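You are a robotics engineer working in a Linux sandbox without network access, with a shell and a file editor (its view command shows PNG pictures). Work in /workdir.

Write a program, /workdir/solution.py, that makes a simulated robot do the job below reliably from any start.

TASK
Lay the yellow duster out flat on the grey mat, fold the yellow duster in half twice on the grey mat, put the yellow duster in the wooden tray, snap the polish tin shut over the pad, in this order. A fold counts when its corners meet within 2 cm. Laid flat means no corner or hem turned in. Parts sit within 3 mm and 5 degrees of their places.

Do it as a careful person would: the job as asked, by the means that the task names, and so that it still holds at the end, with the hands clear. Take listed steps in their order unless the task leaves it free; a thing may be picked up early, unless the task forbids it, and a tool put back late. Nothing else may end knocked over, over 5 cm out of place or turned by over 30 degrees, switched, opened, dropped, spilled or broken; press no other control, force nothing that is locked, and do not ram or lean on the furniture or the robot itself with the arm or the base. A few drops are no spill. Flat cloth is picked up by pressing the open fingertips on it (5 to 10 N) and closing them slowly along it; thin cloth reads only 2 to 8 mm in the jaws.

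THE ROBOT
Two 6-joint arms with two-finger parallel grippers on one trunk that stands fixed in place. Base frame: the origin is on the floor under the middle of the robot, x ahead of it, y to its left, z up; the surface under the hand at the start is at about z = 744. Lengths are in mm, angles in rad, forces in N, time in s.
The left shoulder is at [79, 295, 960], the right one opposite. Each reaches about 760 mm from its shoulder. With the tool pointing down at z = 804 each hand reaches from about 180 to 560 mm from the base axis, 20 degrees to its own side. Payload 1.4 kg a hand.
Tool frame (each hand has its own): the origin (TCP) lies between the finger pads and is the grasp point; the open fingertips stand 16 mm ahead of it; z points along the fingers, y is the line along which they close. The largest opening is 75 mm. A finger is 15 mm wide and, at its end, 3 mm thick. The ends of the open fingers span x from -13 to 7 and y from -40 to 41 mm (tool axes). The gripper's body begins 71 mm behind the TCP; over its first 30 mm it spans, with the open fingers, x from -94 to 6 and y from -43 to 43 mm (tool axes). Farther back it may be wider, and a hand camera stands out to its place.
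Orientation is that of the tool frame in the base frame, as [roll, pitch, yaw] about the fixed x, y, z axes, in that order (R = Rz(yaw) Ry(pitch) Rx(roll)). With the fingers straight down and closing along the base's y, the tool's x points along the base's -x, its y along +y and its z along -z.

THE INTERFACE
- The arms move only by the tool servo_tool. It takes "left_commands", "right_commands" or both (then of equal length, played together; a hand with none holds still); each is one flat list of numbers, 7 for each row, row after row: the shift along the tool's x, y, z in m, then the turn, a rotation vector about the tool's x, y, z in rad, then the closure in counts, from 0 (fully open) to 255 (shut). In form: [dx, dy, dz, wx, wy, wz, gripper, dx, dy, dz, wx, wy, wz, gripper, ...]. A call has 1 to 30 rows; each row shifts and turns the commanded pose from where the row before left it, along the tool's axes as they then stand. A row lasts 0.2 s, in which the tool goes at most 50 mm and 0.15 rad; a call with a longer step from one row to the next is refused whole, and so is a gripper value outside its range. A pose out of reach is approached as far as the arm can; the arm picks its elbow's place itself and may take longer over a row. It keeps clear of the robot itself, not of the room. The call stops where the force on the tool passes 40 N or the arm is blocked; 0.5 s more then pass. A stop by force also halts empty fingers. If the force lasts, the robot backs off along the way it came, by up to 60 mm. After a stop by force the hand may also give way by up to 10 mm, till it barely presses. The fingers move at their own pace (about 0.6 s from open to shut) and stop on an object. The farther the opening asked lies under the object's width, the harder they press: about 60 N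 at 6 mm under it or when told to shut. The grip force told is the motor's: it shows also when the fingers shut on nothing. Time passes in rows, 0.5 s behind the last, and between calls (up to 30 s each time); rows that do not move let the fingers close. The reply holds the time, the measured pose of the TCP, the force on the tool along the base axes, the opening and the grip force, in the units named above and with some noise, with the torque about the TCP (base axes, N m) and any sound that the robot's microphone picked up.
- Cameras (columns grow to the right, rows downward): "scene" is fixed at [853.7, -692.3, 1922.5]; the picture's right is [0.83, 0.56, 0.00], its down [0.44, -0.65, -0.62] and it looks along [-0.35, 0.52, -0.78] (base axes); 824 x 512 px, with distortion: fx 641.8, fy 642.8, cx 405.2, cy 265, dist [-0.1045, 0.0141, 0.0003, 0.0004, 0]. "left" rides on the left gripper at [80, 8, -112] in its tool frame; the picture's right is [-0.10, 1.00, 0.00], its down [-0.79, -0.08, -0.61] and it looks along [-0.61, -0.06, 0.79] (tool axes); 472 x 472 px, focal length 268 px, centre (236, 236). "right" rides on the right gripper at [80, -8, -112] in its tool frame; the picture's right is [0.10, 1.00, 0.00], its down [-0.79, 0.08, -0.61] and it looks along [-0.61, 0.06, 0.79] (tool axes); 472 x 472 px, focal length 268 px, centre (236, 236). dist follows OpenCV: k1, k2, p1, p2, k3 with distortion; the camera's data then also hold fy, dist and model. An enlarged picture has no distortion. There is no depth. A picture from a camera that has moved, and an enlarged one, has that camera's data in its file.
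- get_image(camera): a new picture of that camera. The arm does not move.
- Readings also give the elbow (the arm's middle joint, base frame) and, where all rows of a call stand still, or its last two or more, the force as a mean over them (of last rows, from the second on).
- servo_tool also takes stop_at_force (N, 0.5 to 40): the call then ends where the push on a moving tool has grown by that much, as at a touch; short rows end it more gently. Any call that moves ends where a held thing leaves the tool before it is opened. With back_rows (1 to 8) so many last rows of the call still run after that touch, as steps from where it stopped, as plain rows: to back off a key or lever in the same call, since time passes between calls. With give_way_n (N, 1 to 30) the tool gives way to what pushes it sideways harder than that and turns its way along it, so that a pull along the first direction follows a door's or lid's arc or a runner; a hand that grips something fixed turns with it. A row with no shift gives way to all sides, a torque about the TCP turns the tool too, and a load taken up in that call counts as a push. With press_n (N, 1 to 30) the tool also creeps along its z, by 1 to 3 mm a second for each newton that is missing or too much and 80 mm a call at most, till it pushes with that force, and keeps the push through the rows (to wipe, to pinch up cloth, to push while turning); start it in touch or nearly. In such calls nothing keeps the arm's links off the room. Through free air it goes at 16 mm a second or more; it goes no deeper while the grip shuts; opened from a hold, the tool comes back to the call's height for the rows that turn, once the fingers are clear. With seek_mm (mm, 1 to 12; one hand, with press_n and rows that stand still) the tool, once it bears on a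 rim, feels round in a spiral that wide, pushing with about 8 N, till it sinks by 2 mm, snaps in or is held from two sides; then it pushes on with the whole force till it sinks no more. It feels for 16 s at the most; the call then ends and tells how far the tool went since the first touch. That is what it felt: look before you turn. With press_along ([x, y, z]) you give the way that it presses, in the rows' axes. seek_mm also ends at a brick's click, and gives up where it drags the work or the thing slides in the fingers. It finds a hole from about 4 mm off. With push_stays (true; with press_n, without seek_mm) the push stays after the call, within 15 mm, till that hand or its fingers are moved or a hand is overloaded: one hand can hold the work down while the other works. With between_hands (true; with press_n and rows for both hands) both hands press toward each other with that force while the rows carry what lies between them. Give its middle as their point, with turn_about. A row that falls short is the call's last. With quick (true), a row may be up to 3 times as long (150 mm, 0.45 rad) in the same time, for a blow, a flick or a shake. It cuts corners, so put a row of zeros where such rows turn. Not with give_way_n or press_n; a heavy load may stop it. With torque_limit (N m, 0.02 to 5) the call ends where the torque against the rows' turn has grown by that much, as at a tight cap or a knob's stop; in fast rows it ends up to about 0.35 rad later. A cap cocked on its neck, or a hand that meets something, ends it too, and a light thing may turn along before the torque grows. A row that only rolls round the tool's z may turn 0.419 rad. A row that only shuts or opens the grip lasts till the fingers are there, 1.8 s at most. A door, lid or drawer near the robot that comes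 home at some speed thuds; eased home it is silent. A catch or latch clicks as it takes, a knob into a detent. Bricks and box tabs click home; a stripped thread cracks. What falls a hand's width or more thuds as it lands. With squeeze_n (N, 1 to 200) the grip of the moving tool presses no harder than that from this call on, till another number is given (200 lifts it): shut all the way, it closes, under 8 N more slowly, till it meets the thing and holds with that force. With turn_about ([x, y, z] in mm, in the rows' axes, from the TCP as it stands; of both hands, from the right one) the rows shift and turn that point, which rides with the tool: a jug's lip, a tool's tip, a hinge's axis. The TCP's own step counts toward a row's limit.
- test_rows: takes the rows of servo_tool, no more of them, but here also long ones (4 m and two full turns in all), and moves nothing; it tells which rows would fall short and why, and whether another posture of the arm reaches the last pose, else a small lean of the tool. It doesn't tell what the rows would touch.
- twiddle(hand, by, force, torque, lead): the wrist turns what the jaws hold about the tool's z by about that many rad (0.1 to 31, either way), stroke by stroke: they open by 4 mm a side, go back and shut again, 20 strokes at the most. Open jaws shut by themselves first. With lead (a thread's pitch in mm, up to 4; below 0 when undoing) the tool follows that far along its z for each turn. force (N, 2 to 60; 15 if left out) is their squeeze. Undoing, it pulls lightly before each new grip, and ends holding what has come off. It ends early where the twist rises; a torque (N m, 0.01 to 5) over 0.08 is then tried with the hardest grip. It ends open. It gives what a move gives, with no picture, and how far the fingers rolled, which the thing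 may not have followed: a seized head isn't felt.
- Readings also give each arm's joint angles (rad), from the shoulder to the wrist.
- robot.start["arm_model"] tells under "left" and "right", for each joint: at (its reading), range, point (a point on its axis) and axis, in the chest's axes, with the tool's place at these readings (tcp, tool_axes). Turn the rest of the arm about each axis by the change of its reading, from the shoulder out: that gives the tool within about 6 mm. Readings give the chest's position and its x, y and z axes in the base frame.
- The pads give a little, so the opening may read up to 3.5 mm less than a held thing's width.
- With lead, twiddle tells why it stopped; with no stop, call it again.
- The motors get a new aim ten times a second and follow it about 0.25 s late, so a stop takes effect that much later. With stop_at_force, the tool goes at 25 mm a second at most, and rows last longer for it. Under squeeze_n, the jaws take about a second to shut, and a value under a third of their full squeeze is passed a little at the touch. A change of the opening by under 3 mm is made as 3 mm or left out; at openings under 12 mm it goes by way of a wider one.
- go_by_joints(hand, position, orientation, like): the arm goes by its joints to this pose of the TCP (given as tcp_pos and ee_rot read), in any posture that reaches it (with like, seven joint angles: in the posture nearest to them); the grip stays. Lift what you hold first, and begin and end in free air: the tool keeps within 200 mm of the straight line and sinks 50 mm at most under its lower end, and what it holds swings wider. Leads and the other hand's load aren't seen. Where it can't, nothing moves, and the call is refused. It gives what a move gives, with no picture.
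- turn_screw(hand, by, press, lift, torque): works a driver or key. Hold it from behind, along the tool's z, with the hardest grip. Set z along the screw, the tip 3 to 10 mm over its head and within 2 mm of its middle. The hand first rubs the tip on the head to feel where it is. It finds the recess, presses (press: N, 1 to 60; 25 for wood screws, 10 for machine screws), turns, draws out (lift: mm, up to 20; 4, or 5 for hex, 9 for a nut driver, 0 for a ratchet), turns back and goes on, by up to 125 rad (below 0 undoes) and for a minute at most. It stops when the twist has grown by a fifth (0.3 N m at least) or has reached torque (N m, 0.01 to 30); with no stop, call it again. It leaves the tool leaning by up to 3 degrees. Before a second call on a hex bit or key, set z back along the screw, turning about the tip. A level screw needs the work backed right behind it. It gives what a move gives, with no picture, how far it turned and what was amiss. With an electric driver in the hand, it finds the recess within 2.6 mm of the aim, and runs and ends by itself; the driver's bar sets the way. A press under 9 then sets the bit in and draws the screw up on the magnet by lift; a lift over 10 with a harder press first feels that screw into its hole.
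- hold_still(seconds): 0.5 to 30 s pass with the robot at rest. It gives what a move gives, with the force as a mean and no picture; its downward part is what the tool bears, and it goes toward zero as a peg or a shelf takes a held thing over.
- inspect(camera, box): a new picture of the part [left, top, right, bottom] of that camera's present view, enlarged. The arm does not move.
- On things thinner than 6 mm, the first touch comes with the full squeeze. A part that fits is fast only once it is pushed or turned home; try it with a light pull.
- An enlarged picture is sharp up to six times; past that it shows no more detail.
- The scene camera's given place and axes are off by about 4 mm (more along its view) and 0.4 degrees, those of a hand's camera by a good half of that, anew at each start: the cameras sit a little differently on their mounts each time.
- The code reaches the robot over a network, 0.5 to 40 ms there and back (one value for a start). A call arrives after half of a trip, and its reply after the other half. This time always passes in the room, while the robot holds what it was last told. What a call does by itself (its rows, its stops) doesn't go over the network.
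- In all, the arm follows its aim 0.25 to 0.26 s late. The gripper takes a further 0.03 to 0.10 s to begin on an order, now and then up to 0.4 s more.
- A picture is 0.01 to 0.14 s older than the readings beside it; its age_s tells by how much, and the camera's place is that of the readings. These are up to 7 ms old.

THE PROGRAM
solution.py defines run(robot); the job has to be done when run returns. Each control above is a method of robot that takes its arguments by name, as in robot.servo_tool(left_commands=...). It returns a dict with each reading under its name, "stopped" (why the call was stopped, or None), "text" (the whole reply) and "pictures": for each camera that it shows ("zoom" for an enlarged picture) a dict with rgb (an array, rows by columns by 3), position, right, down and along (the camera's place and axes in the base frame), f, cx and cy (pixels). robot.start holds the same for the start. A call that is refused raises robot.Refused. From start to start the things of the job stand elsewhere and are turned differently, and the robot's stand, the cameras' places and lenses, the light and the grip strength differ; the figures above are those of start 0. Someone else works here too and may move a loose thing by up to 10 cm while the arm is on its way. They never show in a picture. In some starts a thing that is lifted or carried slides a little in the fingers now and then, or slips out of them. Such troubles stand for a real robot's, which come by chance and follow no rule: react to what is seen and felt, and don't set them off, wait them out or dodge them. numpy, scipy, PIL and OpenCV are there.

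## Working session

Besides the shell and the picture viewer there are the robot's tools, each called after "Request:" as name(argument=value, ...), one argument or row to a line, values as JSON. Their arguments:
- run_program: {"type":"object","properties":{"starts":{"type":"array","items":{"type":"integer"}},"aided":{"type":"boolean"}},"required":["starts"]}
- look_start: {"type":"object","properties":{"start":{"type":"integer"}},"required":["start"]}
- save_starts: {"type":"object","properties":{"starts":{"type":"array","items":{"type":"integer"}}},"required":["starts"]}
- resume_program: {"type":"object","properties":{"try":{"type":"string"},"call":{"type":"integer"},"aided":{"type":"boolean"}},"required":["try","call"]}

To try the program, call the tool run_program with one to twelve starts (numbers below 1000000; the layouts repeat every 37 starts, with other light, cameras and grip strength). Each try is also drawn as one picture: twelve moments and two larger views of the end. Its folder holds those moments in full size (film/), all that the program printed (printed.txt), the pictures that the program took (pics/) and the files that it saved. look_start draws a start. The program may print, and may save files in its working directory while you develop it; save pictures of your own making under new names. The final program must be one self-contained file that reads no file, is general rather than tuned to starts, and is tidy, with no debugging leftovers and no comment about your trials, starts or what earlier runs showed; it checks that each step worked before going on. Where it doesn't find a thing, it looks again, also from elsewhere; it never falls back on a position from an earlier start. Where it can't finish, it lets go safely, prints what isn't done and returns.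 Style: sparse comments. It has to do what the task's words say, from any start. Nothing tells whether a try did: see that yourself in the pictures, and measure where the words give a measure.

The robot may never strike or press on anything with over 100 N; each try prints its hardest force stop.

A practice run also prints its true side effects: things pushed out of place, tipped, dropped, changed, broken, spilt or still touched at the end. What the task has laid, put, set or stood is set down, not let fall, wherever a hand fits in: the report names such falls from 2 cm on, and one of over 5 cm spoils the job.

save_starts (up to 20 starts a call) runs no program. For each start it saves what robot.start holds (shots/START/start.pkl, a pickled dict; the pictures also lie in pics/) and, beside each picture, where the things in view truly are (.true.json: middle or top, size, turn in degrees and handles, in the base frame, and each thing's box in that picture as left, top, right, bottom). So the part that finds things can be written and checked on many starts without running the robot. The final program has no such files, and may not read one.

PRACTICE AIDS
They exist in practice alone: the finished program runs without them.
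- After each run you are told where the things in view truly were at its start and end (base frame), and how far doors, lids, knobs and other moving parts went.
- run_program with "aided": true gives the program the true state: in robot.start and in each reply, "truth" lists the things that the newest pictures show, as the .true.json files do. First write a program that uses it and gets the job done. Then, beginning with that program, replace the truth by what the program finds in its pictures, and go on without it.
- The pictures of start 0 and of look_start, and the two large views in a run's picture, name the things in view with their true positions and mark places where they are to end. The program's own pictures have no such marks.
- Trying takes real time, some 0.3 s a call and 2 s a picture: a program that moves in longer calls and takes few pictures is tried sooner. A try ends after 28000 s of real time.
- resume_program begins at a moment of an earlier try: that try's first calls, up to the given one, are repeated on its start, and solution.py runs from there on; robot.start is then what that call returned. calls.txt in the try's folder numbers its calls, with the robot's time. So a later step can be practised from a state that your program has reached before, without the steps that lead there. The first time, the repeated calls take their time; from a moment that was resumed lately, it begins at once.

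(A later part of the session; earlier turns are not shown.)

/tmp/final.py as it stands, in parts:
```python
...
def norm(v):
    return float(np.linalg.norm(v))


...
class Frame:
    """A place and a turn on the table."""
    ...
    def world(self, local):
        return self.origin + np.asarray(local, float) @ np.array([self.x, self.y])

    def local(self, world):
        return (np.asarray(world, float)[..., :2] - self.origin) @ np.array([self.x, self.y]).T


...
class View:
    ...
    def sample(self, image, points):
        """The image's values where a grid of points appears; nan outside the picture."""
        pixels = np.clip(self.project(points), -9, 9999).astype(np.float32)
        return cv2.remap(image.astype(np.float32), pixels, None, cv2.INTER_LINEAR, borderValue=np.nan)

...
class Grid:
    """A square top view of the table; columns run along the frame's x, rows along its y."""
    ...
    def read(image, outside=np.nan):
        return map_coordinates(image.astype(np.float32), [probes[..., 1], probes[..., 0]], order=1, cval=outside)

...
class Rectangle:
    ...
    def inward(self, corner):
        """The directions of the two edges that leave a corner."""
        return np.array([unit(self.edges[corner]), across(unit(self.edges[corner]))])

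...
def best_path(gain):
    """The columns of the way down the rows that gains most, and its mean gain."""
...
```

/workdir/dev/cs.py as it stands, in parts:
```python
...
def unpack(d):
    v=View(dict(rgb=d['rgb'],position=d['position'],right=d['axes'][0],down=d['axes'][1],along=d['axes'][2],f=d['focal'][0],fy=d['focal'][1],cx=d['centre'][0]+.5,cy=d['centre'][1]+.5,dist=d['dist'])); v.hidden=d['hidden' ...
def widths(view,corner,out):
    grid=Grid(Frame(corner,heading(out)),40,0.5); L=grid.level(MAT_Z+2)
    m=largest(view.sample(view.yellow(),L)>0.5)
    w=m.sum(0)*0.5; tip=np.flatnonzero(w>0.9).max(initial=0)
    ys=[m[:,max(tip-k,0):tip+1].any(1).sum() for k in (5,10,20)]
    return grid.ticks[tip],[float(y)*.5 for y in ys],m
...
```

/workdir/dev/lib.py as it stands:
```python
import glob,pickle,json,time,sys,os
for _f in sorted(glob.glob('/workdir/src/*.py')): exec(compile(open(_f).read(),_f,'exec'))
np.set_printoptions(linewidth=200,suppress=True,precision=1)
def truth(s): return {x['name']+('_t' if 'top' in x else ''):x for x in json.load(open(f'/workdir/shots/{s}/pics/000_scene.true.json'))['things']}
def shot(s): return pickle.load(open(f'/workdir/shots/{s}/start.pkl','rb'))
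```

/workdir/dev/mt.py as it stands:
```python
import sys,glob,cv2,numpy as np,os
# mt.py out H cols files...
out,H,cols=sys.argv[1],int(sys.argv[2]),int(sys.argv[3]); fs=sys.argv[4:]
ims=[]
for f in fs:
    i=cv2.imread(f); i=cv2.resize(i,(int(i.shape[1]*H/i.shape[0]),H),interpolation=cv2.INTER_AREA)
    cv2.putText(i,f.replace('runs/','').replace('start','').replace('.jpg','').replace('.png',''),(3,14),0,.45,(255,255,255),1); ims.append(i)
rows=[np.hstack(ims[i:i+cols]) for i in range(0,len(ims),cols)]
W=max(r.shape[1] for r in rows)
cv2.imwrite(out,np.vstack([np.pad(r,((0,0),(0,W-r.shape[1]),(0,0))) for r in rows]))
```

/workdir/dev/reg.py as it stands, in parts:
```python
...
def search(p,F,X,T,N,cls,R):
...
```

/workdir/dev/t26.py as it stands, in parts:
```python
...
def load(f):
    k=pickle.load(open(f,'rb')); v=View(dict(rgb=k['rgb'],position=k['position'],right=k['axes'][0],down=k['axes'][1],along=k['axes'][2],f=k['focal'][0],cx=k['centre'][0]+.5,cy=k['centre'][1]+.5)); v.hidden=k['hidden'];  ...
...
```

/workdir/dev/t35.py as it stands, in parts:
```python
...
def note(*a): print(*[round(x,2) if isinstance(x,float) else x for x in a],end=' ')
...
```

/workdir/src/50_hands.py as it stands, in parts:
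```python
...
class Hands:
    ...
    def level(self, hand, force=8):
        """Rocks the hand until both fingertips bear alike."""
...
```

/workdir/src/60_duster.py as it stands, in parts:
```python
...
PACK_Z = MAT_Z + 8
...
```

View /tmp/a.jpg

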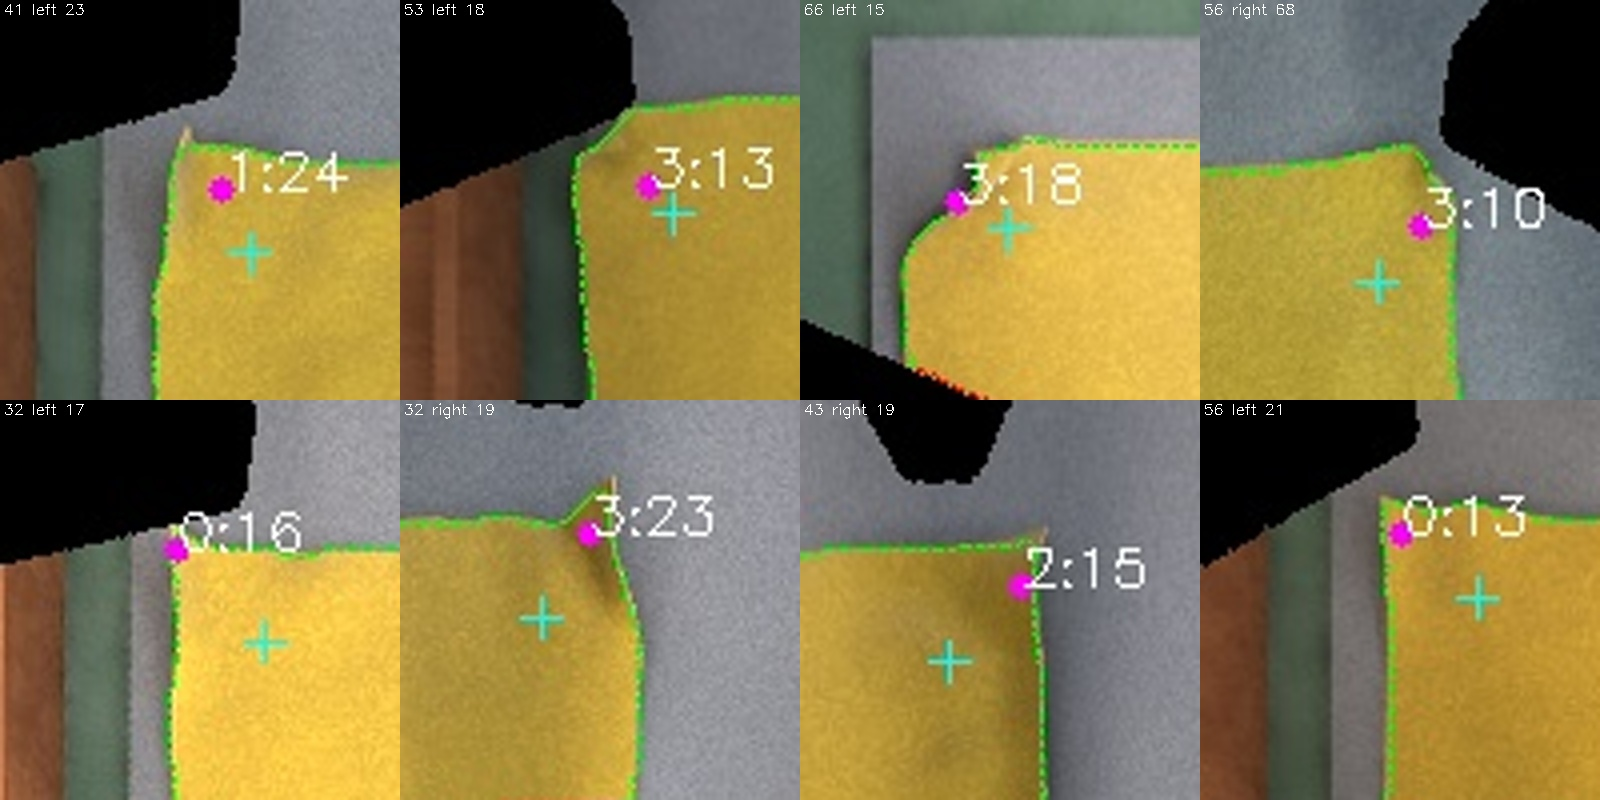

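```bash
cd /workdir; R=runs/075_start; awk '/^FLAT/{p=1} p' ${R}38/log.txt | grep -v "uneven\|sighted\|^  #.*[0-9]$" | cut -c1-170 | grep -v "^SURVEY\|^VIEW" | head -42; python3 dev/mt.py /tmp/a.jpg 300 6 ${R}38/v{54,56,57,58,60,62,63,64,66,67,68,71}.jpg ${R}34/v{41,43,44,47,51,52,54,57,58,60,63,65}.jpg
```

```text
FLAT lengths [352.1 344.7 351.1 342. ] dent 7.19 area 1.01 yaw 3.67 TRUE [[709, 15, 758], [735, -334, 745], [382, -356, 748], [363, 1, 745]] pairs [347. 350. 354. 347.] a
CORNERS 50 flat
NIP left => 8.7 at [538.4 -13.9] err [-1.2 -0.7  2. ] att [-28.6  -1.8 -86.4]
NIP right => 2.3 at [ 563.  -337.1] err [-0.2  0.5 -2.4] att [ -2.9  -0.2 -86. ]
  #397 servo_tool t=458.3 w=1001 5  l[528, -2, 840] F[0, 0, 0] g0.0 r[561, -329, 843] F[-1, 0, -1] g2.3 stopped in row 3 (left hand): the held thing left the tool; the co
SETBACK the duster slipped out of the fingers
LAY pair 2.6 [ 391.5 -141.9] [ 605.1 -320. ] q 0.98 0.36 links 0.0 0.0 True
NIP left => 1.9 at [ 407.2 -148.8] err [1.1 0.7 4.5] att [  7.8 -36.4  12.1]
NIP right => 2.3 at [ 605.9 -309.7] err [-1.1 -1.  -2.1] att [  7.2 -15.6  24.6]
stretch 409.51 3.31
SNAP 56 taut corners [[530, -297, 1024], [416, -429, 1032], [479, -176, 869], [463, 11, 1122]] open 0.23 top 1149.0 [ 479.8    3.1 1127.3] [ 472.6 -406.3 1128.1]
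TRAILED 170.0 -247.11
FETCH right True [602.9 -53. ]
NIP right => 2.3 at [602.4 -69.9] err [-0.4 -1.7  0.9] att [ -8.3 -27.4 -16.8]
LAY pair 1.97 [ 463.6 -108.1] [ 579.7 -430.8] q 0.67 0.64 links 0.0 0.0 True
NIP left => 2.3 at [ 485.5 -119. ] err [ 4.5 -2.   6. ] att [  2.9 -37.1   4.5]
NIP right => 2.3 at [ 586.5 -407. ] err [-0.3 -0.8 -0.4] att [ -2.1 -14.2  -8.5]
stretch 326.77 4.68
SNAP 62 taut corners [[529, -79, 1060], [523, -29, 988], [428, -217, 830], [475, -353, 1089]] open 0.24 top 1143.0 [ 479.7  -20.1 1129.5] [ 477.5 -346.9 1127.7]
TRAILED -193.93 -501.2
  #494 servo_tool t=575.9 w=1244 19  l[354, -29, 936] F[-1, -1, 0] g2.3 r[356, -334, 936] F[-1, 1, 0] g2.3 left hand out of reach, approached as far as the arm can: row 1
LAY pair 2.77 [426.6  27.1] [ 359.5 -278.7] q 0.76 0.44 links 0.01 0.03 True
NIP left => 2.3 at [425.   13.9] err [ 0.2  0.4 -1.8] att [ -1.6  -2.4 -33.4]
  #523 servo_tool t=606.2 w=1306 7 {'press_n': 8} r[362, -259, 762] F[1, 0, 4] g11.0 stops so far: 1, the hardest at 40 N stopped in row 5 (right hand): the force on the 
  #524 servo_tool t=611.7 w=1320 1  r[361, -258, 762] F[0, 0, 4] g3.0 stops so far: 1, the hardest at 40 N
NIP right => 3.0 at [ 357.9 -268. ] err [ 0.1 -0.1  0.1] att [ -2.4  -1.5 -58.4]
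  #525 servo_tool t=612.6 w=1322 2  l[407, 10, 832] F[2, -1, 1] g2.3 r[358, -258, 830] F[-1, 0, -1] g3.0 stops so far: 1, the hardest at 40 N
  #526 servo_tool t=615.0 w=1328 9  l[459, -26, 1133] F[-1, 1, -2] g2.3 r[459, -302, 1149] F[-1, 0, -2] g3.0 stops so far: 1, the hardest at 40 N
  #527 servo_tool t=615.8 w=1330 1  l[459, -18, 1134] F[1, -2, 1] g2.3 r[460, -319, 1148] F[-2, 0, -1] g3.0 stops so far: 1, the hardest at 40 N
  #528 servo_tool t=616.7 w=1333 1  l[460, -9, 1133] F[2, -2, 1] g2.3 r[460, -336, 1148] F[-1, 0, -2] g3.0 stops so far: 1, the hardest at 40 N
  #529 servo_tool t=617.5 w=1336 1  l[459, -1, 1134] F[1, -2, 0] g2.3 r[460, -352, 1148] F[-2, 1, -2] g3.0 stops so far: 1, the hardest at 40 N
  #530 servo_tool t=618.4 w=1338 1  l[459, 2, 1135] F[1, -2, 2] g2.3 r[459, -357, 1147] F[2, 1, 3] g3.0 stops so far: 1, the hardest at 40 N
  #531 servo_tool t=619.1 w=1340 1  l[458, 4, 1136] F[2, -4, 1] g2.3 r[458, -364, 1149] F[0, 2, 1] g3.0 stops so far: 1, the hardest at 40 N
stretch 361.33 3.05
SNAP 66 taut corners [[477, -122, 875], [456, -5, 1116], [466, -321, 1050], [475, -419, 974]] open 0.15 top 1148.0 [ 477.9   -7.2 1123.5] [ 475.6 -368.5 1127. ]
  #533 servo_tool t=623.5 w=1353 19  l[661, -14, 777] F[-3, -1, 1] g2.3 r[668, -377, 784] F[-3, 3, 0] g3.0 stops so far: 1, the hardest at 40 N
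TRAILED -74.59 -537.22
  #537 servo_tool t=628.5 w=1367 19  l[529, -17, 777] F[-3, 1, 0] g2.3 r[535, -376, 777] F[1, 1, 1] g3.0 stops so far: 1, the hardest at 40 N
  #538 servo_tool t=629.9 w=1370 3  l[526, -13, 773] F[2, -1, -1] g36.1 r[536, -380, 776] F[-1, 1, 0] g36.1 stops so far: 1, the hardest at 40 N
  #539 servo_tool t=630.8 w=1371 2  l[504, 1, 847] F[4, -1, -1] g36.1 r[534, -379, 854] F[-1, 1, 0] g36.1 stops so far: 1, the hardest at 40 N
  #540 servo_tool t=633.1 w=1373 9  l[293, 17, 1096] F[0, 0, -1] g74.9 r[390, -280, 1082] F[2, 0, 0] g74.9 stops so far: 1, the hardest at 40 N
LAY pair 2.33 [ 439.6 -119.9] [ 430.5 -436.4] q 0.18 0.39 links 0.17 0.05 True
```

View /tmp/a.jpg

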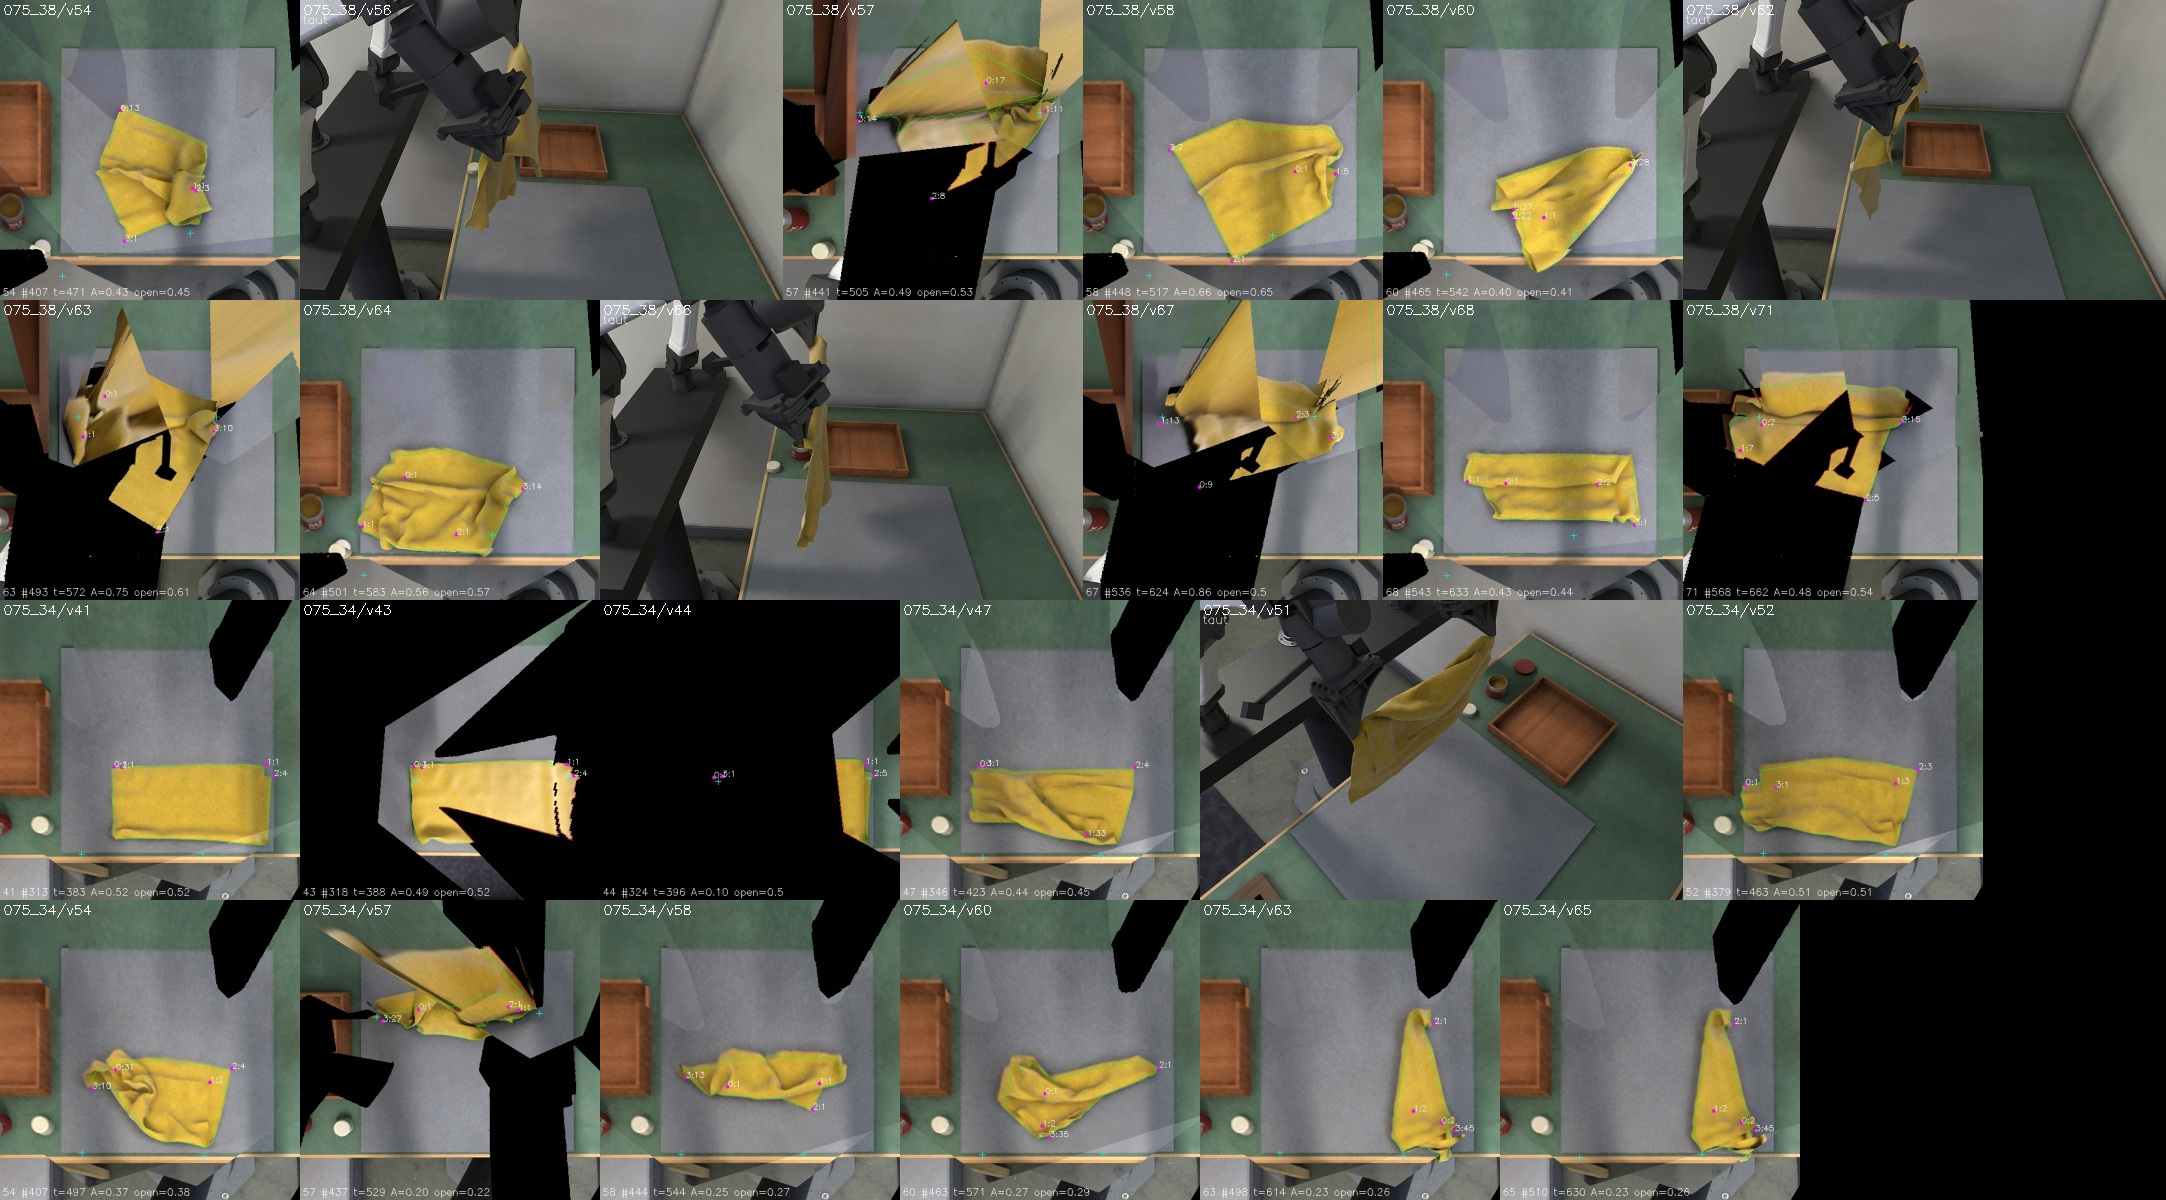

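```bash
cd /workdir; cat > dev/f1.py <<'E'
import sys,re,glob,numpy as np
f=lambda v:str(np.round(v).astype(int).tolist()).replace(' ','')
for run in sys.argv[1:]:
  for d in sorted(glob.glob(f'runs/{run}_start*')):
    o=None
    for l in open(d+'/log.txt'):
        m=re.search(r'TRUE (\[\[.*?\]\]) pairs',l); w=l.split()
        if not w: continue
        if w[0]=='FLAT' and m:
            F=np.array(eval(m.group(1))); o=[int(np.argmax((F[:,:2]-F[:,:2].mean(0))@q)) for q in ([-1,1],[-1,-1],[1,-1],[1,1])]; F=F[o]; N={}; H=None
        if o is None: continue
        if w[0]=='NIP': N[w[1]]=(np.array(re.search(r'at \[(.*?)\]',l).group(1).split(),float),w[3],re.search(r'att \[(.*?)\]',l).group(1).split()[:2]) if ' at ' in l else None
        if w[0]=='SNAP' and w[2]=='half': H=np.array(eval(l[l.index('[['):l.index(']]')+2]))[o]
        if w[0]=='STRIP' and m and H is not None:
            S=np.array(eval(m.group(1)))[o]
            print(d[5:].replace('start',''),'x',F[0,0],'z',f(F[:,2]-744),'yaw%d'%np.degrees(np.arctan2(*(F[2]+F[3]-F[0]-F[1])[1::-1])),'skew%d'%(np.linalg.norm(F[0]-F[2])-np.linalg.norm(F[1]-F[3])),'g',N['left'][1],N['right'][1],'tilt',*N['left'][2],'hang L',f(H[3]-H[0]),'R',f(H[2]-H[1]),'=> L',f(S[3]-S[0]),'R',f(S[2]-S[1])); o=None
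E
python3 dev/f1.py 075 $(seq -f %03g 44 62)
```

```text
075_30 x 302 z [2,1,1,4] yaw0 skew-2 g 2.2 2.0 tilt -2.9 0.1 hang L [7,1,-1] R [16,1,3] => L [1,1,3] R [0,1,3]
075_32 x 331 z [7,6,14,7] yaw0 skew-14 g 2.2 2.2 tilt -17.2 0. hang L [30,0,-7] R [28,-3,21] => L [11,2,17] R [-11,-2,15]
075_34 x 380 z [1,3,1,1] yaw0 skew-2 g 1.7 1.7 tilt -8.6 0.1 hang L [8,13,0] R [-2,15,-17] => L [1,18,0] R [27,16,-3]
075_36 x 283 z [2,2,1,1] yaw-1 skew8 g 2.2 2.6 tilt -2.9 0.1 hang L [19,-6,6] R [21,4,4] => L [-2,-5,2] R [1,2,2]
075_41 x 328 z [1,6,4,11] yaw-1 skew22 g 2.1 2.1 tilt -22.9 1.2 hang L [21,-21,16] R [24,4,4] => L [-6,-17,10] R [2,1,6]
075_43 x 292 z [2,2,1,1] yaw-1 skew8 g 2.2 2.2 tilt -2.9 0.1 hang L [1,-10,10] R [20,-2,3] => L [1,-9,4] R [-3,-2,11]
075_47 x 291 z [1,1,4,1] yaw0 skew9 g 2.2 2.4 tilt -5.7 0.2 hang L [1,-7,10] R [32,-2,3] => L [0,-6,2] R [3,-2,6]
075_53 x 364 z [1,3,1,16] yaw2 skew31 g 1.9 2.2 tilt -8.6 -0.3 hang L [12,-27,23] R [22,1,3] => L [-14,-18,16] R [3,2,0]
075_56 x 385 z [1,1,3,5] yaw0 skew-1 g 1.7 2.0 tilt -31.5 1.1 hang L [4,11,29] R [10,19,3] => L [-28,15,5] R [2,22,4]
075_56 x 355 z [4,1,11,2] yaw4 skew-6 g 2.0 2.0 tilt -2.9 -0.2 hang L [28,-2,4] R [34,2,15] => L [2,-3,4] R [-7,4,11]
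075_66 x 292 z [1,1,4,12] yaw0 skew15 g 2.3 2.1 tilt -2.9 0.1 hang L [8,-9,17] R [11,4,-2] => L [-12,-12,13] R [5,4,3]
052_12 x 326 z [1,1,1,10] yaw0 skew6 g 2.2 1.4 tilt -2.9 0.1 hang L [32,-5,11] R [4,3,-1] => L [-1,-2,12] R [2,1,2]
052_13 x 294 z [2,2,1,8] yaw-1 skew-7 g 2.1 1.8 tilt -2.9 0.1 hang L [48,16,10] R [-4,31,-25] => L [-4,21,7] R [22,26,-3]
052_14 x 321 z [8,1,2,7] yaw2 skew-17 g 2.1 2.1 tilt -5.7 -0.1 hang L [26,14,-7] R [1,14,0] => L [14,16,12] R [6,8,0]
052_15 x 287 z [1,6,1,4] yaw0 skew3 g 3.7 2.2 tilt -2.9 0.1 hang L [2,-8,2] R [30,-1,0] => L [-1,-6,5] R [1,0,4]
052_17 x 321 z [1,4,1,7] yaw0 skew12 g 2.1 2.1 tilt -20.1 -0.1 hang L [19,-13,3] R [17,-2,5] => L [21,-19,3] R [-2,-8,0]
052_20 x 324 z [2,1,1,2] yaw0 skew-2 g 2.0 2.0 tilt -5.7 0.1 hang L [2,-4,8] R [44,3,8] => L [1,-1,1] R [0,3,2]
052_21 x 333 z [1,1,1,5] yaw-1 skew11 g 2.3 2.0 tilt -14.3 1.1 hang L [23,-2,11] R [1,4,4] => L [-1,-3,6] R [2,1,0]
052_24 x 283 z [2,1,1,9] yaw1 skew-3 g 2.1 2.3 tilt -2.9 -0.1 hang L [22,2,6] R [12,4,0] => L [0,3,14] R [4,4,1]
052_25 x 325 z [1,1,9,2] yaw1 skew-12 g 2.1 2.1 tilt -2.9 -0. hang L [39,1,4] R [13,9,7] => L [1,2,2] R [-4,10,10]
052_26 x 294 z [3,1,12,4] yaw0 skew1 g 2.0 2.0 tilt -2.9 0.1 hang L [8,-2,11] R [18,3,3] => L [-4,-1,7] R [-2,5,13]
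052_6 x 292 z [1,1,1,4] yaw0 skew0 g 2.1 2.5 tilt -2.9 0. hang L [20,-4,11] R [0,4,-2] => L [1,-2,6] R [4,4,0]
052_7 x 376 z [1,1,1,1] yaw0 skew11 g 2.1 2.8 tilt -31.5 0.5 hang L [-2,-5,19] R [3,12,5] => L [-10,-4,1] R [2,8,1]
```

```bash
cd /workdir; cat > dev/f1.py <<'E'
import sys,re,glob,numpy as np
f=lambda v:str(np.round(v).astype(int).tolist()).replace(' ','')
for run in sys.argv[1:]:
  for d in sorted(glob.glob(f'runs/{run}_start*')):
    o=None
    for l in open(d+'/log.txt'):
        m=re.search(r'TRUE (\[\[.*?\]\]) pairs',l); w=l.split()
        if not w: continue
        if w[0]=='FLAT' and m:
            F=np.array(eval(m.group(1))); o=[int(np.argmax((F[:,:2]-F[:,:2].mean(0))@q)) for q in ([-1,1],[-1,-1],[1,-1],[1,1])]; F=F[o]; N={}; U=[]; C=F; after=None
        if o is None: continue
        if w[0]=='uneven': U.append(f'{float(w[1]):.1f}/{float(w[3]):.1f}')
        if w[0]=='VIEW' and 'corners' in l:
            C=np.array(eval(l[l.index('[['):l.index(']]')+2]))[o]
        if w[0]=='NIP' and ' at ' in l:
            p=np.array(re.search(r'at \[(.*?)\]',l).group(1).split(),float); a,b=(0,3) if w[1]=='left' else (1,2)
            N[w[1]]=(p[0]-(C[a,0]+C[b,0])/2,float(re.search(r'err \[(.*?)\]',l).group(1).split()[0]),U,w[3],C[b,2]-744,re.search(r'att \[(.*?)\]',l).group(1).split()[0]); U=[]
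        if w[0]=='STRIP' and m and len(N)==2:
            S=np.array(eval(m.group(1)))[o]
            print(d[5:].replace('start',''),*[f"| {h[0]} aim{N[h][0]:.0f} err{N[h][1]:.0f} eff{-(S[b,0]-S[a,0])/2:.0f} z{N[h][4]} t{float(N[h][5]):.0f} {' '.join(N[h][2][-2:])}".ljust(52) for h,a,b in (('left',0,3),('right',1,2))]); o=None
E
python3 dev/f1.py 075 $(seq -f %03g 44 62)
```

```text
075_30 | l aim-1 err-2 eff-0 z4 t-3 -0.5/-0.3               | r aim-2 err-1 eff0 z1 t3 -0.8/0.1 0.6/1.6         
075_32 | l aim-7 err-0 eff-6 z7 t-17 0.1/-0.1               | r aim-2 err-0 eff6 z14 t-3 -0.0/-0.2              
075_34 | l aim-4 err-1 eff-0 z1 t-9 0.9/0.4 -0.6/-1.1       | r aim-4 err-1 eff-14 z1 t3 -1.1/-0.8 -0.5/0.3     
075_36 | l aim10 err-0 eff1 z1 t-3 0.5/-0.3                 | r aim10 err1 eff-0 z1 t3 -0.8/0.2 0.2/1.1         
075_41 | l aim8 err0 eff3 z11 t-23 -0.4/-0.4                | r aim2 err-1 eff-1 z2 t-3 0.8/0.0 -0.7/-1.2       
075_43 | l aim2 err-1 eff-0 z1 t-3 0.2/0.1                  | r aim4 err-0 eff2 z5 t3 -0.8/0.2 0.2/1.1          
075_47 | l aim1 err-0 eff0 z1 t-6 0.5/-0.1                  | r aim5 err-1 eff-2 z5 t-3 0.4/-0.4                
075_53 | l aim9 err-1 eff7 z16 t-9 0.4/-0.3                 | r aim1 err-0 eff-2 z1 t3 -0.2/0.2                 
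075_56 | l aim13 err-0 eff14 z5 t-32 -0.2/-0.7              | r aim4 err-1 eff-1 z3 t12 -1.0/-0.4 -0.8/-0.1     
075_56 | l aim-0 err-2 eff-1 z2 t-3 0.3/-0.3                | r aim12 err-0 eff4 z12 t-3 0.6/-0.8 0.6/-0.7      
075_66 | l aim8 err-1 eff6 z12 t-3 -0.3/-0.1                | r aim-1 err-1 eff-2 z5 t3 -0.7/0.0 0.5/1.1        
052_12 | l aim6 err-0 eff0 z10 t-3 0.9/-0.1 -0.2/-0.9       | r aim-2 err-0 eff-1 z1 t3 -0.8/0.3 0.6/1.3        
052_13 | l aim1 err0 eff2 z8 t-3 0.8/-0.2 -0.6/-1.0         | r aim-6 err-2 eff-11 z1 t3 -0.9/0.1 -0.3/0.9      
052_14 | l aim4 err0 eff-7 z7 t-6 0.9/0.2 -0.2/-0.7         | r aim5 err0 eff-3 z2 t3 -0.7/0.2 -0.5/1.1         
052_15 | l aim8 err-1 eff0 z4 t-3 0.9/0.1 -0.9/-1.2         | r aim6 err-1 eff-0 z1 t3 -0.8/-0.0 -0.5/0.8       
052_17 | l aim10 err-0 eff-10 z7 t-20 -0.0/-0.2             | r aim8 err-1 eff1 z1 t-3 0.8/0.2 -0.7/-1.0        
052_20 | l aim-2 err-0 eff-0 z2 t-6 0.8/-0.1 -0.5/-1.1      | r aim-0 err0 eff0 z1 t3 -0.7/0.1 0.4/1.2          
052_21 | l aim11 err-1 eff0 z5 t-14 -0.0/0.0                | r aim6 err-0 eff-1 z1 t3 -0.8/0.1 0.7/1.4         
052_24 | l aim11 err1 eff0 z9 t-3 0.8/0.1 0.1/-0.9          | r aim3 err0 eff-2 z1 t3 -1.0/-0.2 0.2/1.2         
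052_25 | l aim1 err-2 eff-0 z2 t-3 -0.2/-0.4                | r aim1 err0 eff2 z9 t3 -1.3/0.4 -0.2/1.1          
052_26 | l aim6 err-2 eff2 z4 t-3 0.2/-0.1                  | r aim4 err-1 eff1 z11 t3 -1.1/0.1 0.7/1.2         
052_6 | l aim6 err-0 eff-0 z4 t-3 -0.0/-0.1                | r aim5 err-2 eff-2 z1 t3 -0.8/0.1 0.6/1.3         
052_7 | l aim-6 err-1 eff5 z1 t-32 1.0/0.5 0.5/0.3         | r aim-3 err-2 eff-1 z1 t-3 0.5/0.1                
```

```bash
cd /workdir; cat > dev/ge.py <<'E'
exec(open('/workdir/dev/cs.py').read().split("def widths")[0])
def edges(view, start, along, inward, z):
    cell = 0.5
    ways, depths = np.arange(0, 44, cell), np.arange(-14, 54, cell)
    points = start + ways[:, None, None] * along + depths[:, None] * inward
    points = np.dstack([points, np.full(points.shape[:2], z)])
    light = np.where(view.sample(view.hidden, points) < 0.5, view.sample(view.light, points), np.nan)
    fine, broad = (gaussian_filter(light, (1.5, width), order=(0, 1)) for width in (0.8, 3))
    step = np.nan_to_num(fine - broad)
    gain = np.clip(step / (1.5 * np.median(abs(step[:, depths > 20])) + 1e-4), -1, 5)
    found=[]
    for _ in range(7):
        path, sharpness = best_path(gain)
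        if sharpness < 2.0: break
        g=gain[np.arange(len(path)),path]
        found.append((depths[path[:6]].mean(),sharpness,g[:24].mean(),points[np.arange(len(path)),path],g))
        gain[abs(np.arange(len(depths)) - path[:, None]) < 4] = -1
    return found
ims=[]; rows=[]
fs=[f for f in sorted(glob.glob('runs/*/g*.pkl'))]
for f in fs:
    g=pickle.load(open(f,'rb')); L=g['L']
    if L is None: continue
    v=unpack(g['views'][1]); K=Frame(*g['corner']); inward=np.array([-K.x,K.y]); D=np.linalg.norm(L[:,None]-L,axis=2).max()
    if D>60: continue
    ey=edges(v,K.origin+6*inward[0],*inward,PACK_Z)
    y=max([e[0] for e in ey if e[2]>2.2 and e[1]>2.4],default=0)
    grid=Grid(Frame(K.world((-20,15)),K.yaw),40,0.35); Lv=grid.level(PACK_Z)
    im=np.nan_to_num(np.dstack([v.sample(v.rgb[...,i],Lv) for i in (2,1,0)])); im=np.ascontiguousarray(np.clip(im*1.25,0,255).astype(np.uint8))
    px=lambda p:tuple(int(x) for x in (grid.frame.local(p)-grid.ticks[0])/grid.cell)
    for e in ey:
        for q,gg in list(zip(e[3],e[4]))[::4]: cv2.circle(im,px(q),0,(0,0,255) if e[2]>2.2 and e[1]>2.4 else (255,0,0))
    cv2.circle(im,px(K.world((0,y))),3,(0,0,255),-1); cv2.circle(im,px(K.origin),3,(255,0,0),-1)
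    im=np.ascontiguousarray(im[::-1]); cv2.putText(im,f'{len(ims)} {g["hand"][0]} D{D:.0f} y{y:.0f} t{(L[3,1]-L[:3,1].min()):.0f}',(3,14),0,.45,(255,255,255),1); ims.append(im)
ims+=[ims[0]*0]*(-len(ims)%9)
cv2.imwrite('/tmp/a.jpg',np.vstack([np.hstack(ims[i:i+9]) for i in range(0,len(ims),9)]))
E
python3 dev/ge.py
```

```text
(no output)
```

View /tmp/a.jpg

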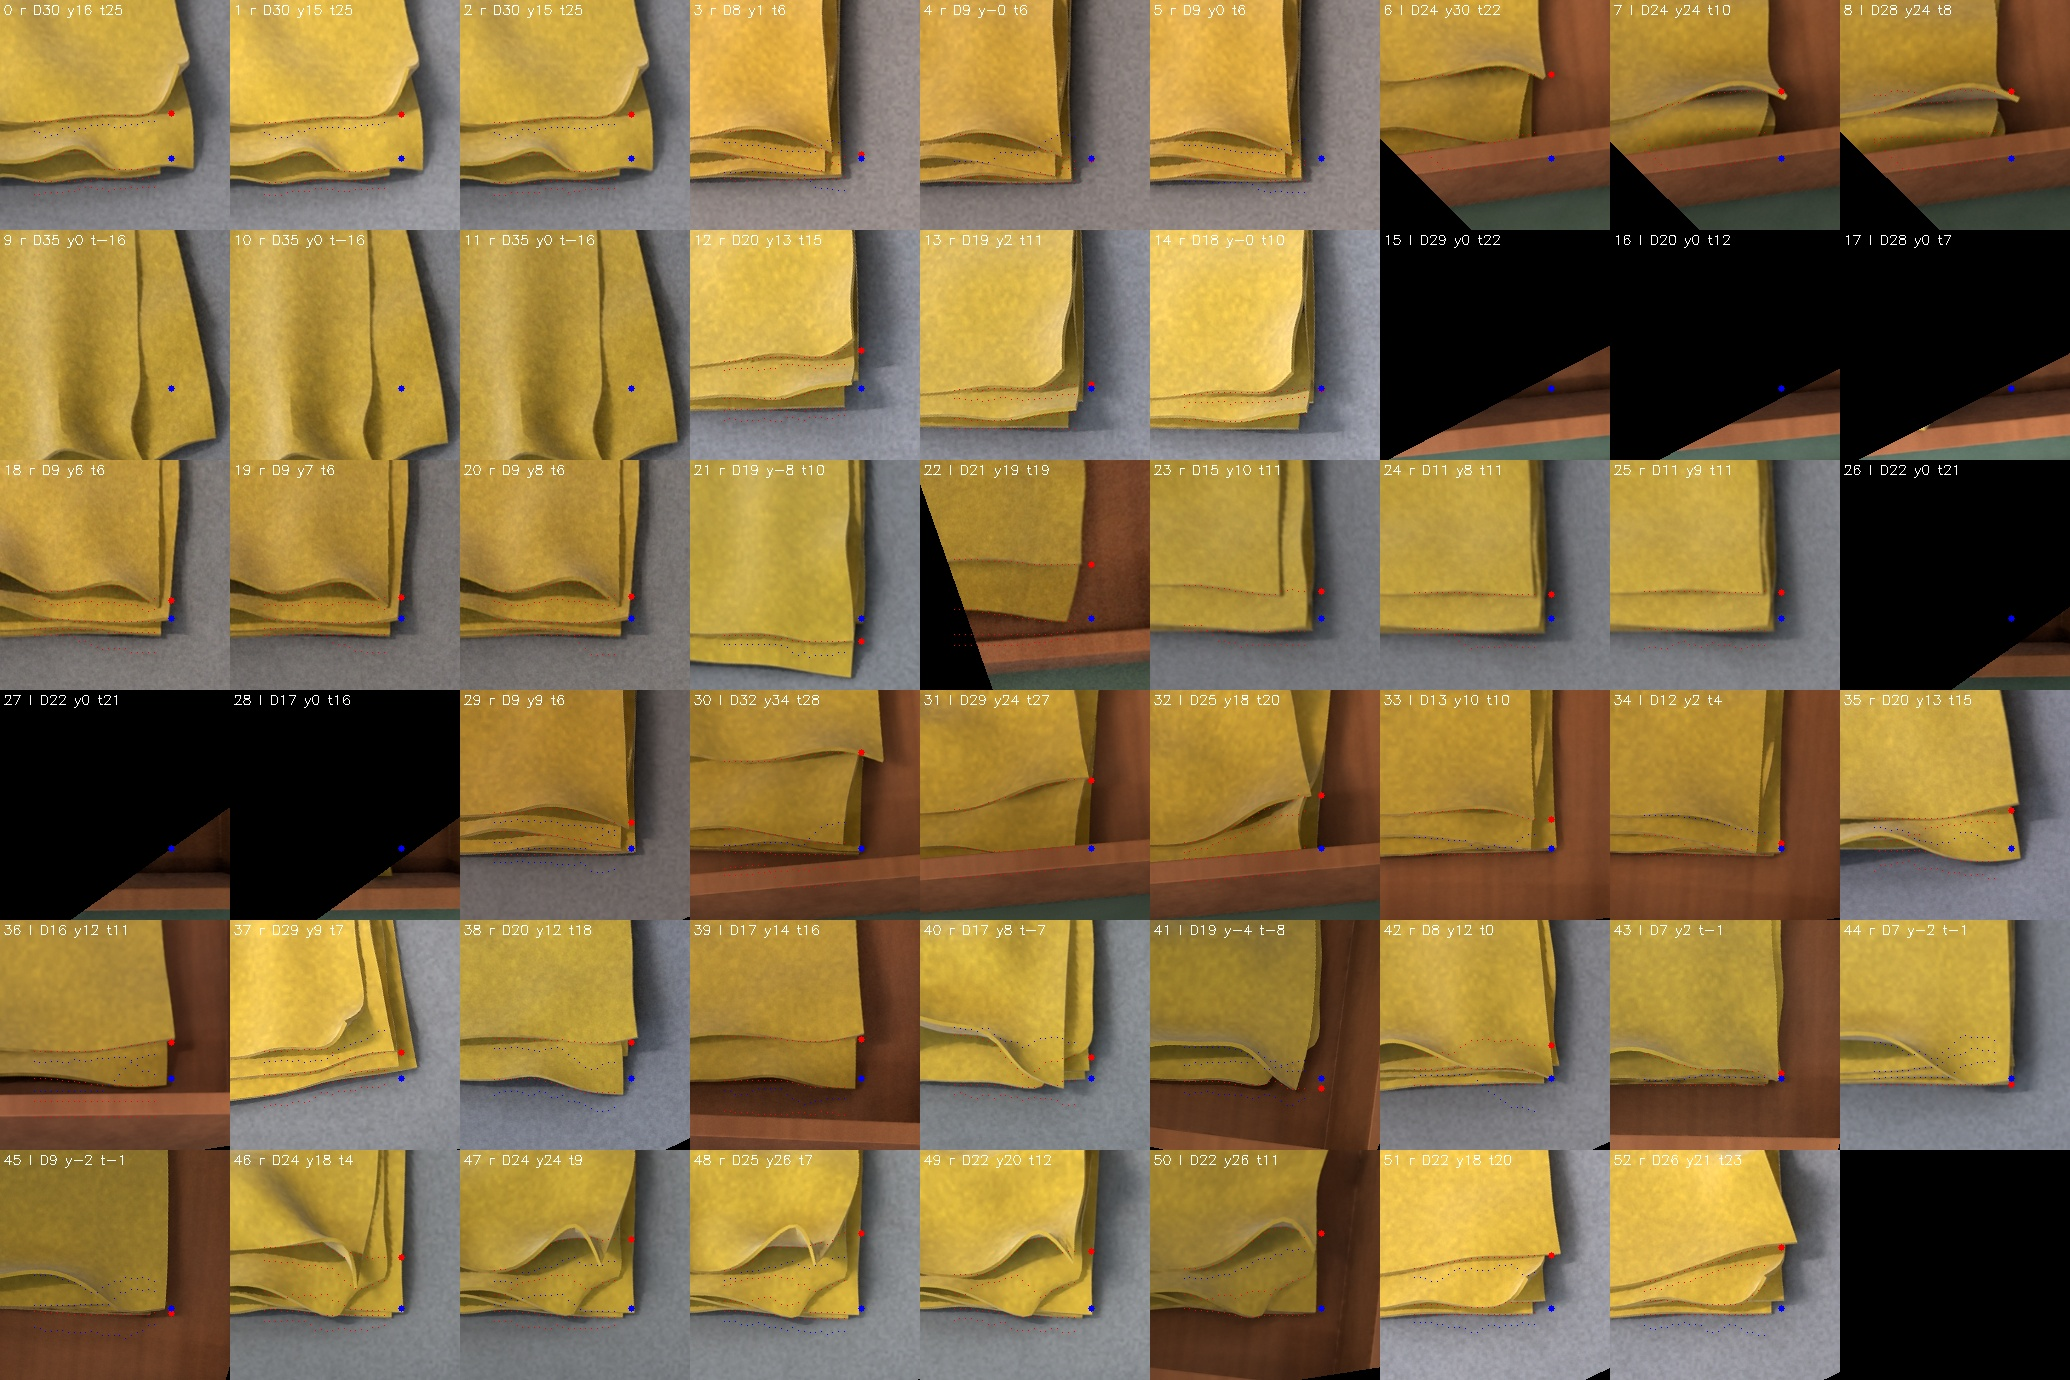

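```bash
cd /workdir; cp solution.py /tmp/solution_dev.py; cp -r src src_075; grep -n "#27[0-9] \|#28[0-9] \|IRON\|^TRIM" runs/075_start36/log.txt | cut -c1-90 | head -5; grep -B3 -A4 "^IRON" runs/075_start36/log.txt | cut -c1-120;  grep -A4 "^IRON" runs/075_start30/log.txt | cut -c1-120; sed -n 1,3p runs/075_start36/calls.txt; cat dev/build.sh
```

```text
330:IRON [  5.4 -71.6  -3. ] [-1.7  0.   0.7] [ 1.5  4.5 22.5] [-0.1 -0.3 -0.1]
338:TRIM right 3 [1, -1, 1] [0, -15, 0] [5, 3, 8] top [-1.  12.5] bared 3.5 corner [ 515.9
345:  #270 servo_tool t=342.7 w=849 9  l[386, 278, 1056] F[0, 0, -1] g74.9
348:VIEW 42 #273 t=343 A=0.27 corners [[501, -138, 745], [502, -139, 746], [501, -153, 745
349:  #274 servo_tool t=345.6 w=854 9  l[308, -24, 1016] F[-1, 2, -1] g74.9
  #257 servo_tool t=318.8 w=807 5 {'press_n': 4} r[483, -91, 773] F[0, 0, 0] g4.1
  #258 servo_tool t=320.3 w=813 5 {'press_n': 4} r[482, -91, 766] F[0, -2, 5] g4.1
  #259 servo_tool t=322.8 w=825 10 {'press_n': 4} r[492, -163, 762] F[-2, 0, 1] g4.1
IRON [  5.4 -71.6  -3. ] [-1.7  0.   0.7] [ 1.5  4.5 22.5] [-0.1 -0.3 -0.1]
  #260 servo_tool t=323.8 w=829 2  r[490, -167, 815] F[1, 0, -1] g4.1
  #261 servo_tool t=325.7 w=833 7  l[442, 10, 831] F[0, 0, -1] g2.2
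  #262 servo_tool t=328.6 w=835 12  l[316, 325, 1060] F[0, -1, 0] g74.9
PEERING right -0.25 1.9 0
IRON [  4.2 -70.6   0.6] [0.9 3.7 2.8] [ 1.1  2.4 22. ] [-0.2 -0.3 -0.3]
  #323 servo_tool t=399.2 w=908 2  r[471, -170, 818] F[1, 0, 0] g4.4
  #324 servo_tool t=401.1 w=913 7  l[425, -11, 834] F[1, -1, 0] g2.3
  #325 servo_tool t=404.2 w=915 13  l[333, 337, 1061] F[0, -1, 0] g74.8
PEERING right -0.4 1.9 0.25
1 0.1 s get_image
2 3.1 s servo_tool
3 3.1 s get_image
#!/bin/sh
cd /workdir; cat src/*.py dev/debug.py $@ > solution.py
python3 - >> solution.py <<'E'
import glob
C={}
for f in sorted(glob.glob('/workdir/runs/*/calib.txt')): C.update(eval(open(f).read()))
print('CALIB='+repr(C))
E
python3 -m py_compile solution.py
```

```bash
cd /workdir; cat > dev/x20.py <<'E'
def main(robot):
    a=_t.time(); robot.hold_still(seconds=8); note('WALL',a%1000,_t.time()%1000); print('WALL',round(a%1000),round(_t.time()%1000))
E
sh dev/build.sh dev/x20.py; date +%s | cut -c8-
```

```text
916
```

Request:
resume_program(
  try="075_start36",
  call=2,
  aided=true,
)

```text
start 36: the program ran to its end; ended at 12 s after 1 calls; force stops 0; side effects: none; picture: runs/076_start36/film.png
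truly, at the start (base frame, mm): yellow duster middle [334.0, 21.0, 762.0], its own corners [[307.0, 63.0, 745.0], [236.0, -26.0, 740.0], [392.0, 20.0, 788.0], [463.0, 112.0, 747.0]], 28% lying open; grey mat top [495.0, -125.0, 744.0], turned -90.0 degrees; wooden tray top [510.0, 270.0, 746.0], turned -90.0 degrees; polish tin middle [328.0, 242.0, 763.0], turned -99.0 degrees; round pad middle [349.0, 160.0, 748.0], turned 174.0 degrees; polish tin lid middle [317.0, 387.0, 746.0], turned -53.0 degrees; wooden tray middle [510.0, 270.0, 755.0], turned -90.0 degrees
truly, at the end (base frame, mm): yellow duster middle [334.0, 21.0, 762.0], its own corners [[307.0, 63.0, 745.0], [236.0, -26.0, 740.0], [392.0, 20.0, 788.0], [463.0, 112.0, 747.0]], 28% lying open; grey mat top [495.0, -125.0, 744.0], turned -90.0 degrees; wooden tray top [510.0, 270.0, 746.0], turned -90.0 degrees; polish tin middle [328.0, 242.0, 763.0], turned -99.0 degrees; round pad middle [349.0, 160.0, 748.0], turned 174.0 degrees; polish tin lid middle [317.0, 387.0, 746.0], turned -53.0 degrees; left chest side middle [495.0, -505.0, 813.0], turned -90.0 degrees; wooden tray middle [510.0, 270.0, 755.0], turned -90.0 degrees; chest backboard middle [576.0, -565.0, 789.0], turned -90.0 degrees; board holder middle [520.0, -565.0, 751.0], turned -90.0 degrees; chest cover board middle [345.0, -565.0, 757.0], turned -90.0 degrees
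WALL 950 957
```

Request:
resume_program(
  try="075_start30",
  call=2,
  aided=true,
)

```text
start 30: the program ran to its end; ended at 11 s after 1 calls; force stops 0; side effects: none; picture: runs/077_start30/film.png
truly, at the start (base frame, mm): yellow duster middle [357.0, -16.0, 766.0], its own corners [[317.0, 22.0, 746.0], [251.0, -62.0, 750.0], [372.0, -24.0, 792.0], [459.0, 50.0, 747.0]], 27% lying open; grey mat top [495.0, -175.0, 744.0], turned -90.0 degrees; wooden tray top [510.0, 220.0, 746.0], turned -90.0 degrees; polish tin middle [328.0, 199.0, 763.0], turned 12.0 degrees; round pad middle [346.0, 321.0, 748.0], turned 108.0 degrees; polish tin lid middle [359.0, 424.0, 746.0], turned -36.0 degrees; wooden tray middle [510.0, 220.0, 755.0], turned -90.0 degrees
truly, at the end (base frame, mm): yellow duster middle [357.0, -16.0, 766.0], its own corners [[317.0, 22.0, 746.0], [251.0, -62.0, 750.0], [372.0, -24.0, 792.0], [459.0, 50.0, 747.0]], 27% lying open; grey mat top [495.0, -175.0, 744.0], turned -90.0 degrees; wooden tray top [510.0, 220.0, 746.0], turned -90.0 degrees; polish tin middle [328.0, 199.0, 763.0], turned 12.0 degrees; round pad middle [346.0, 321.0, 748.0], turned 108.0 degrees; polish tin lid middle [359.0, 424.0, 746.0], turned -36.0 degrees; left chest side middle [495.0, -555.0, 813.0], turned -90.0 degrees; wooden tray middle [510.0, 220.0, 755.0], turned -90.0 degrees; chest partition middle [495.0, -615.0, 796.0], turned -90.0 degrees; chest backboard middle [576.0, -615.0, 789.0], turned -90.0 degrees; board holder middle [520.0, -615.0, 751.0], turned -90.0 degrees; chest cover board middle [345.0, -615.0, 757.0], turned -90.0 degrees
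WALL 991 996
```

```bash
cd /workdir; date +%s | cut -c8-; stat -c '%n %W %Y' runs/07[67]_*/log.txt runs/07[67]_*/printed.txt
```

```text
001
runs/076_start36/log.txt 1798202948 1798202957
runs/077_start30/log.txt 1798202989 1798202995
runs/076_start36/printed.txt 1798202947 1798202957
runs/077_start30/printed.txt 1798202989 1798202995
```

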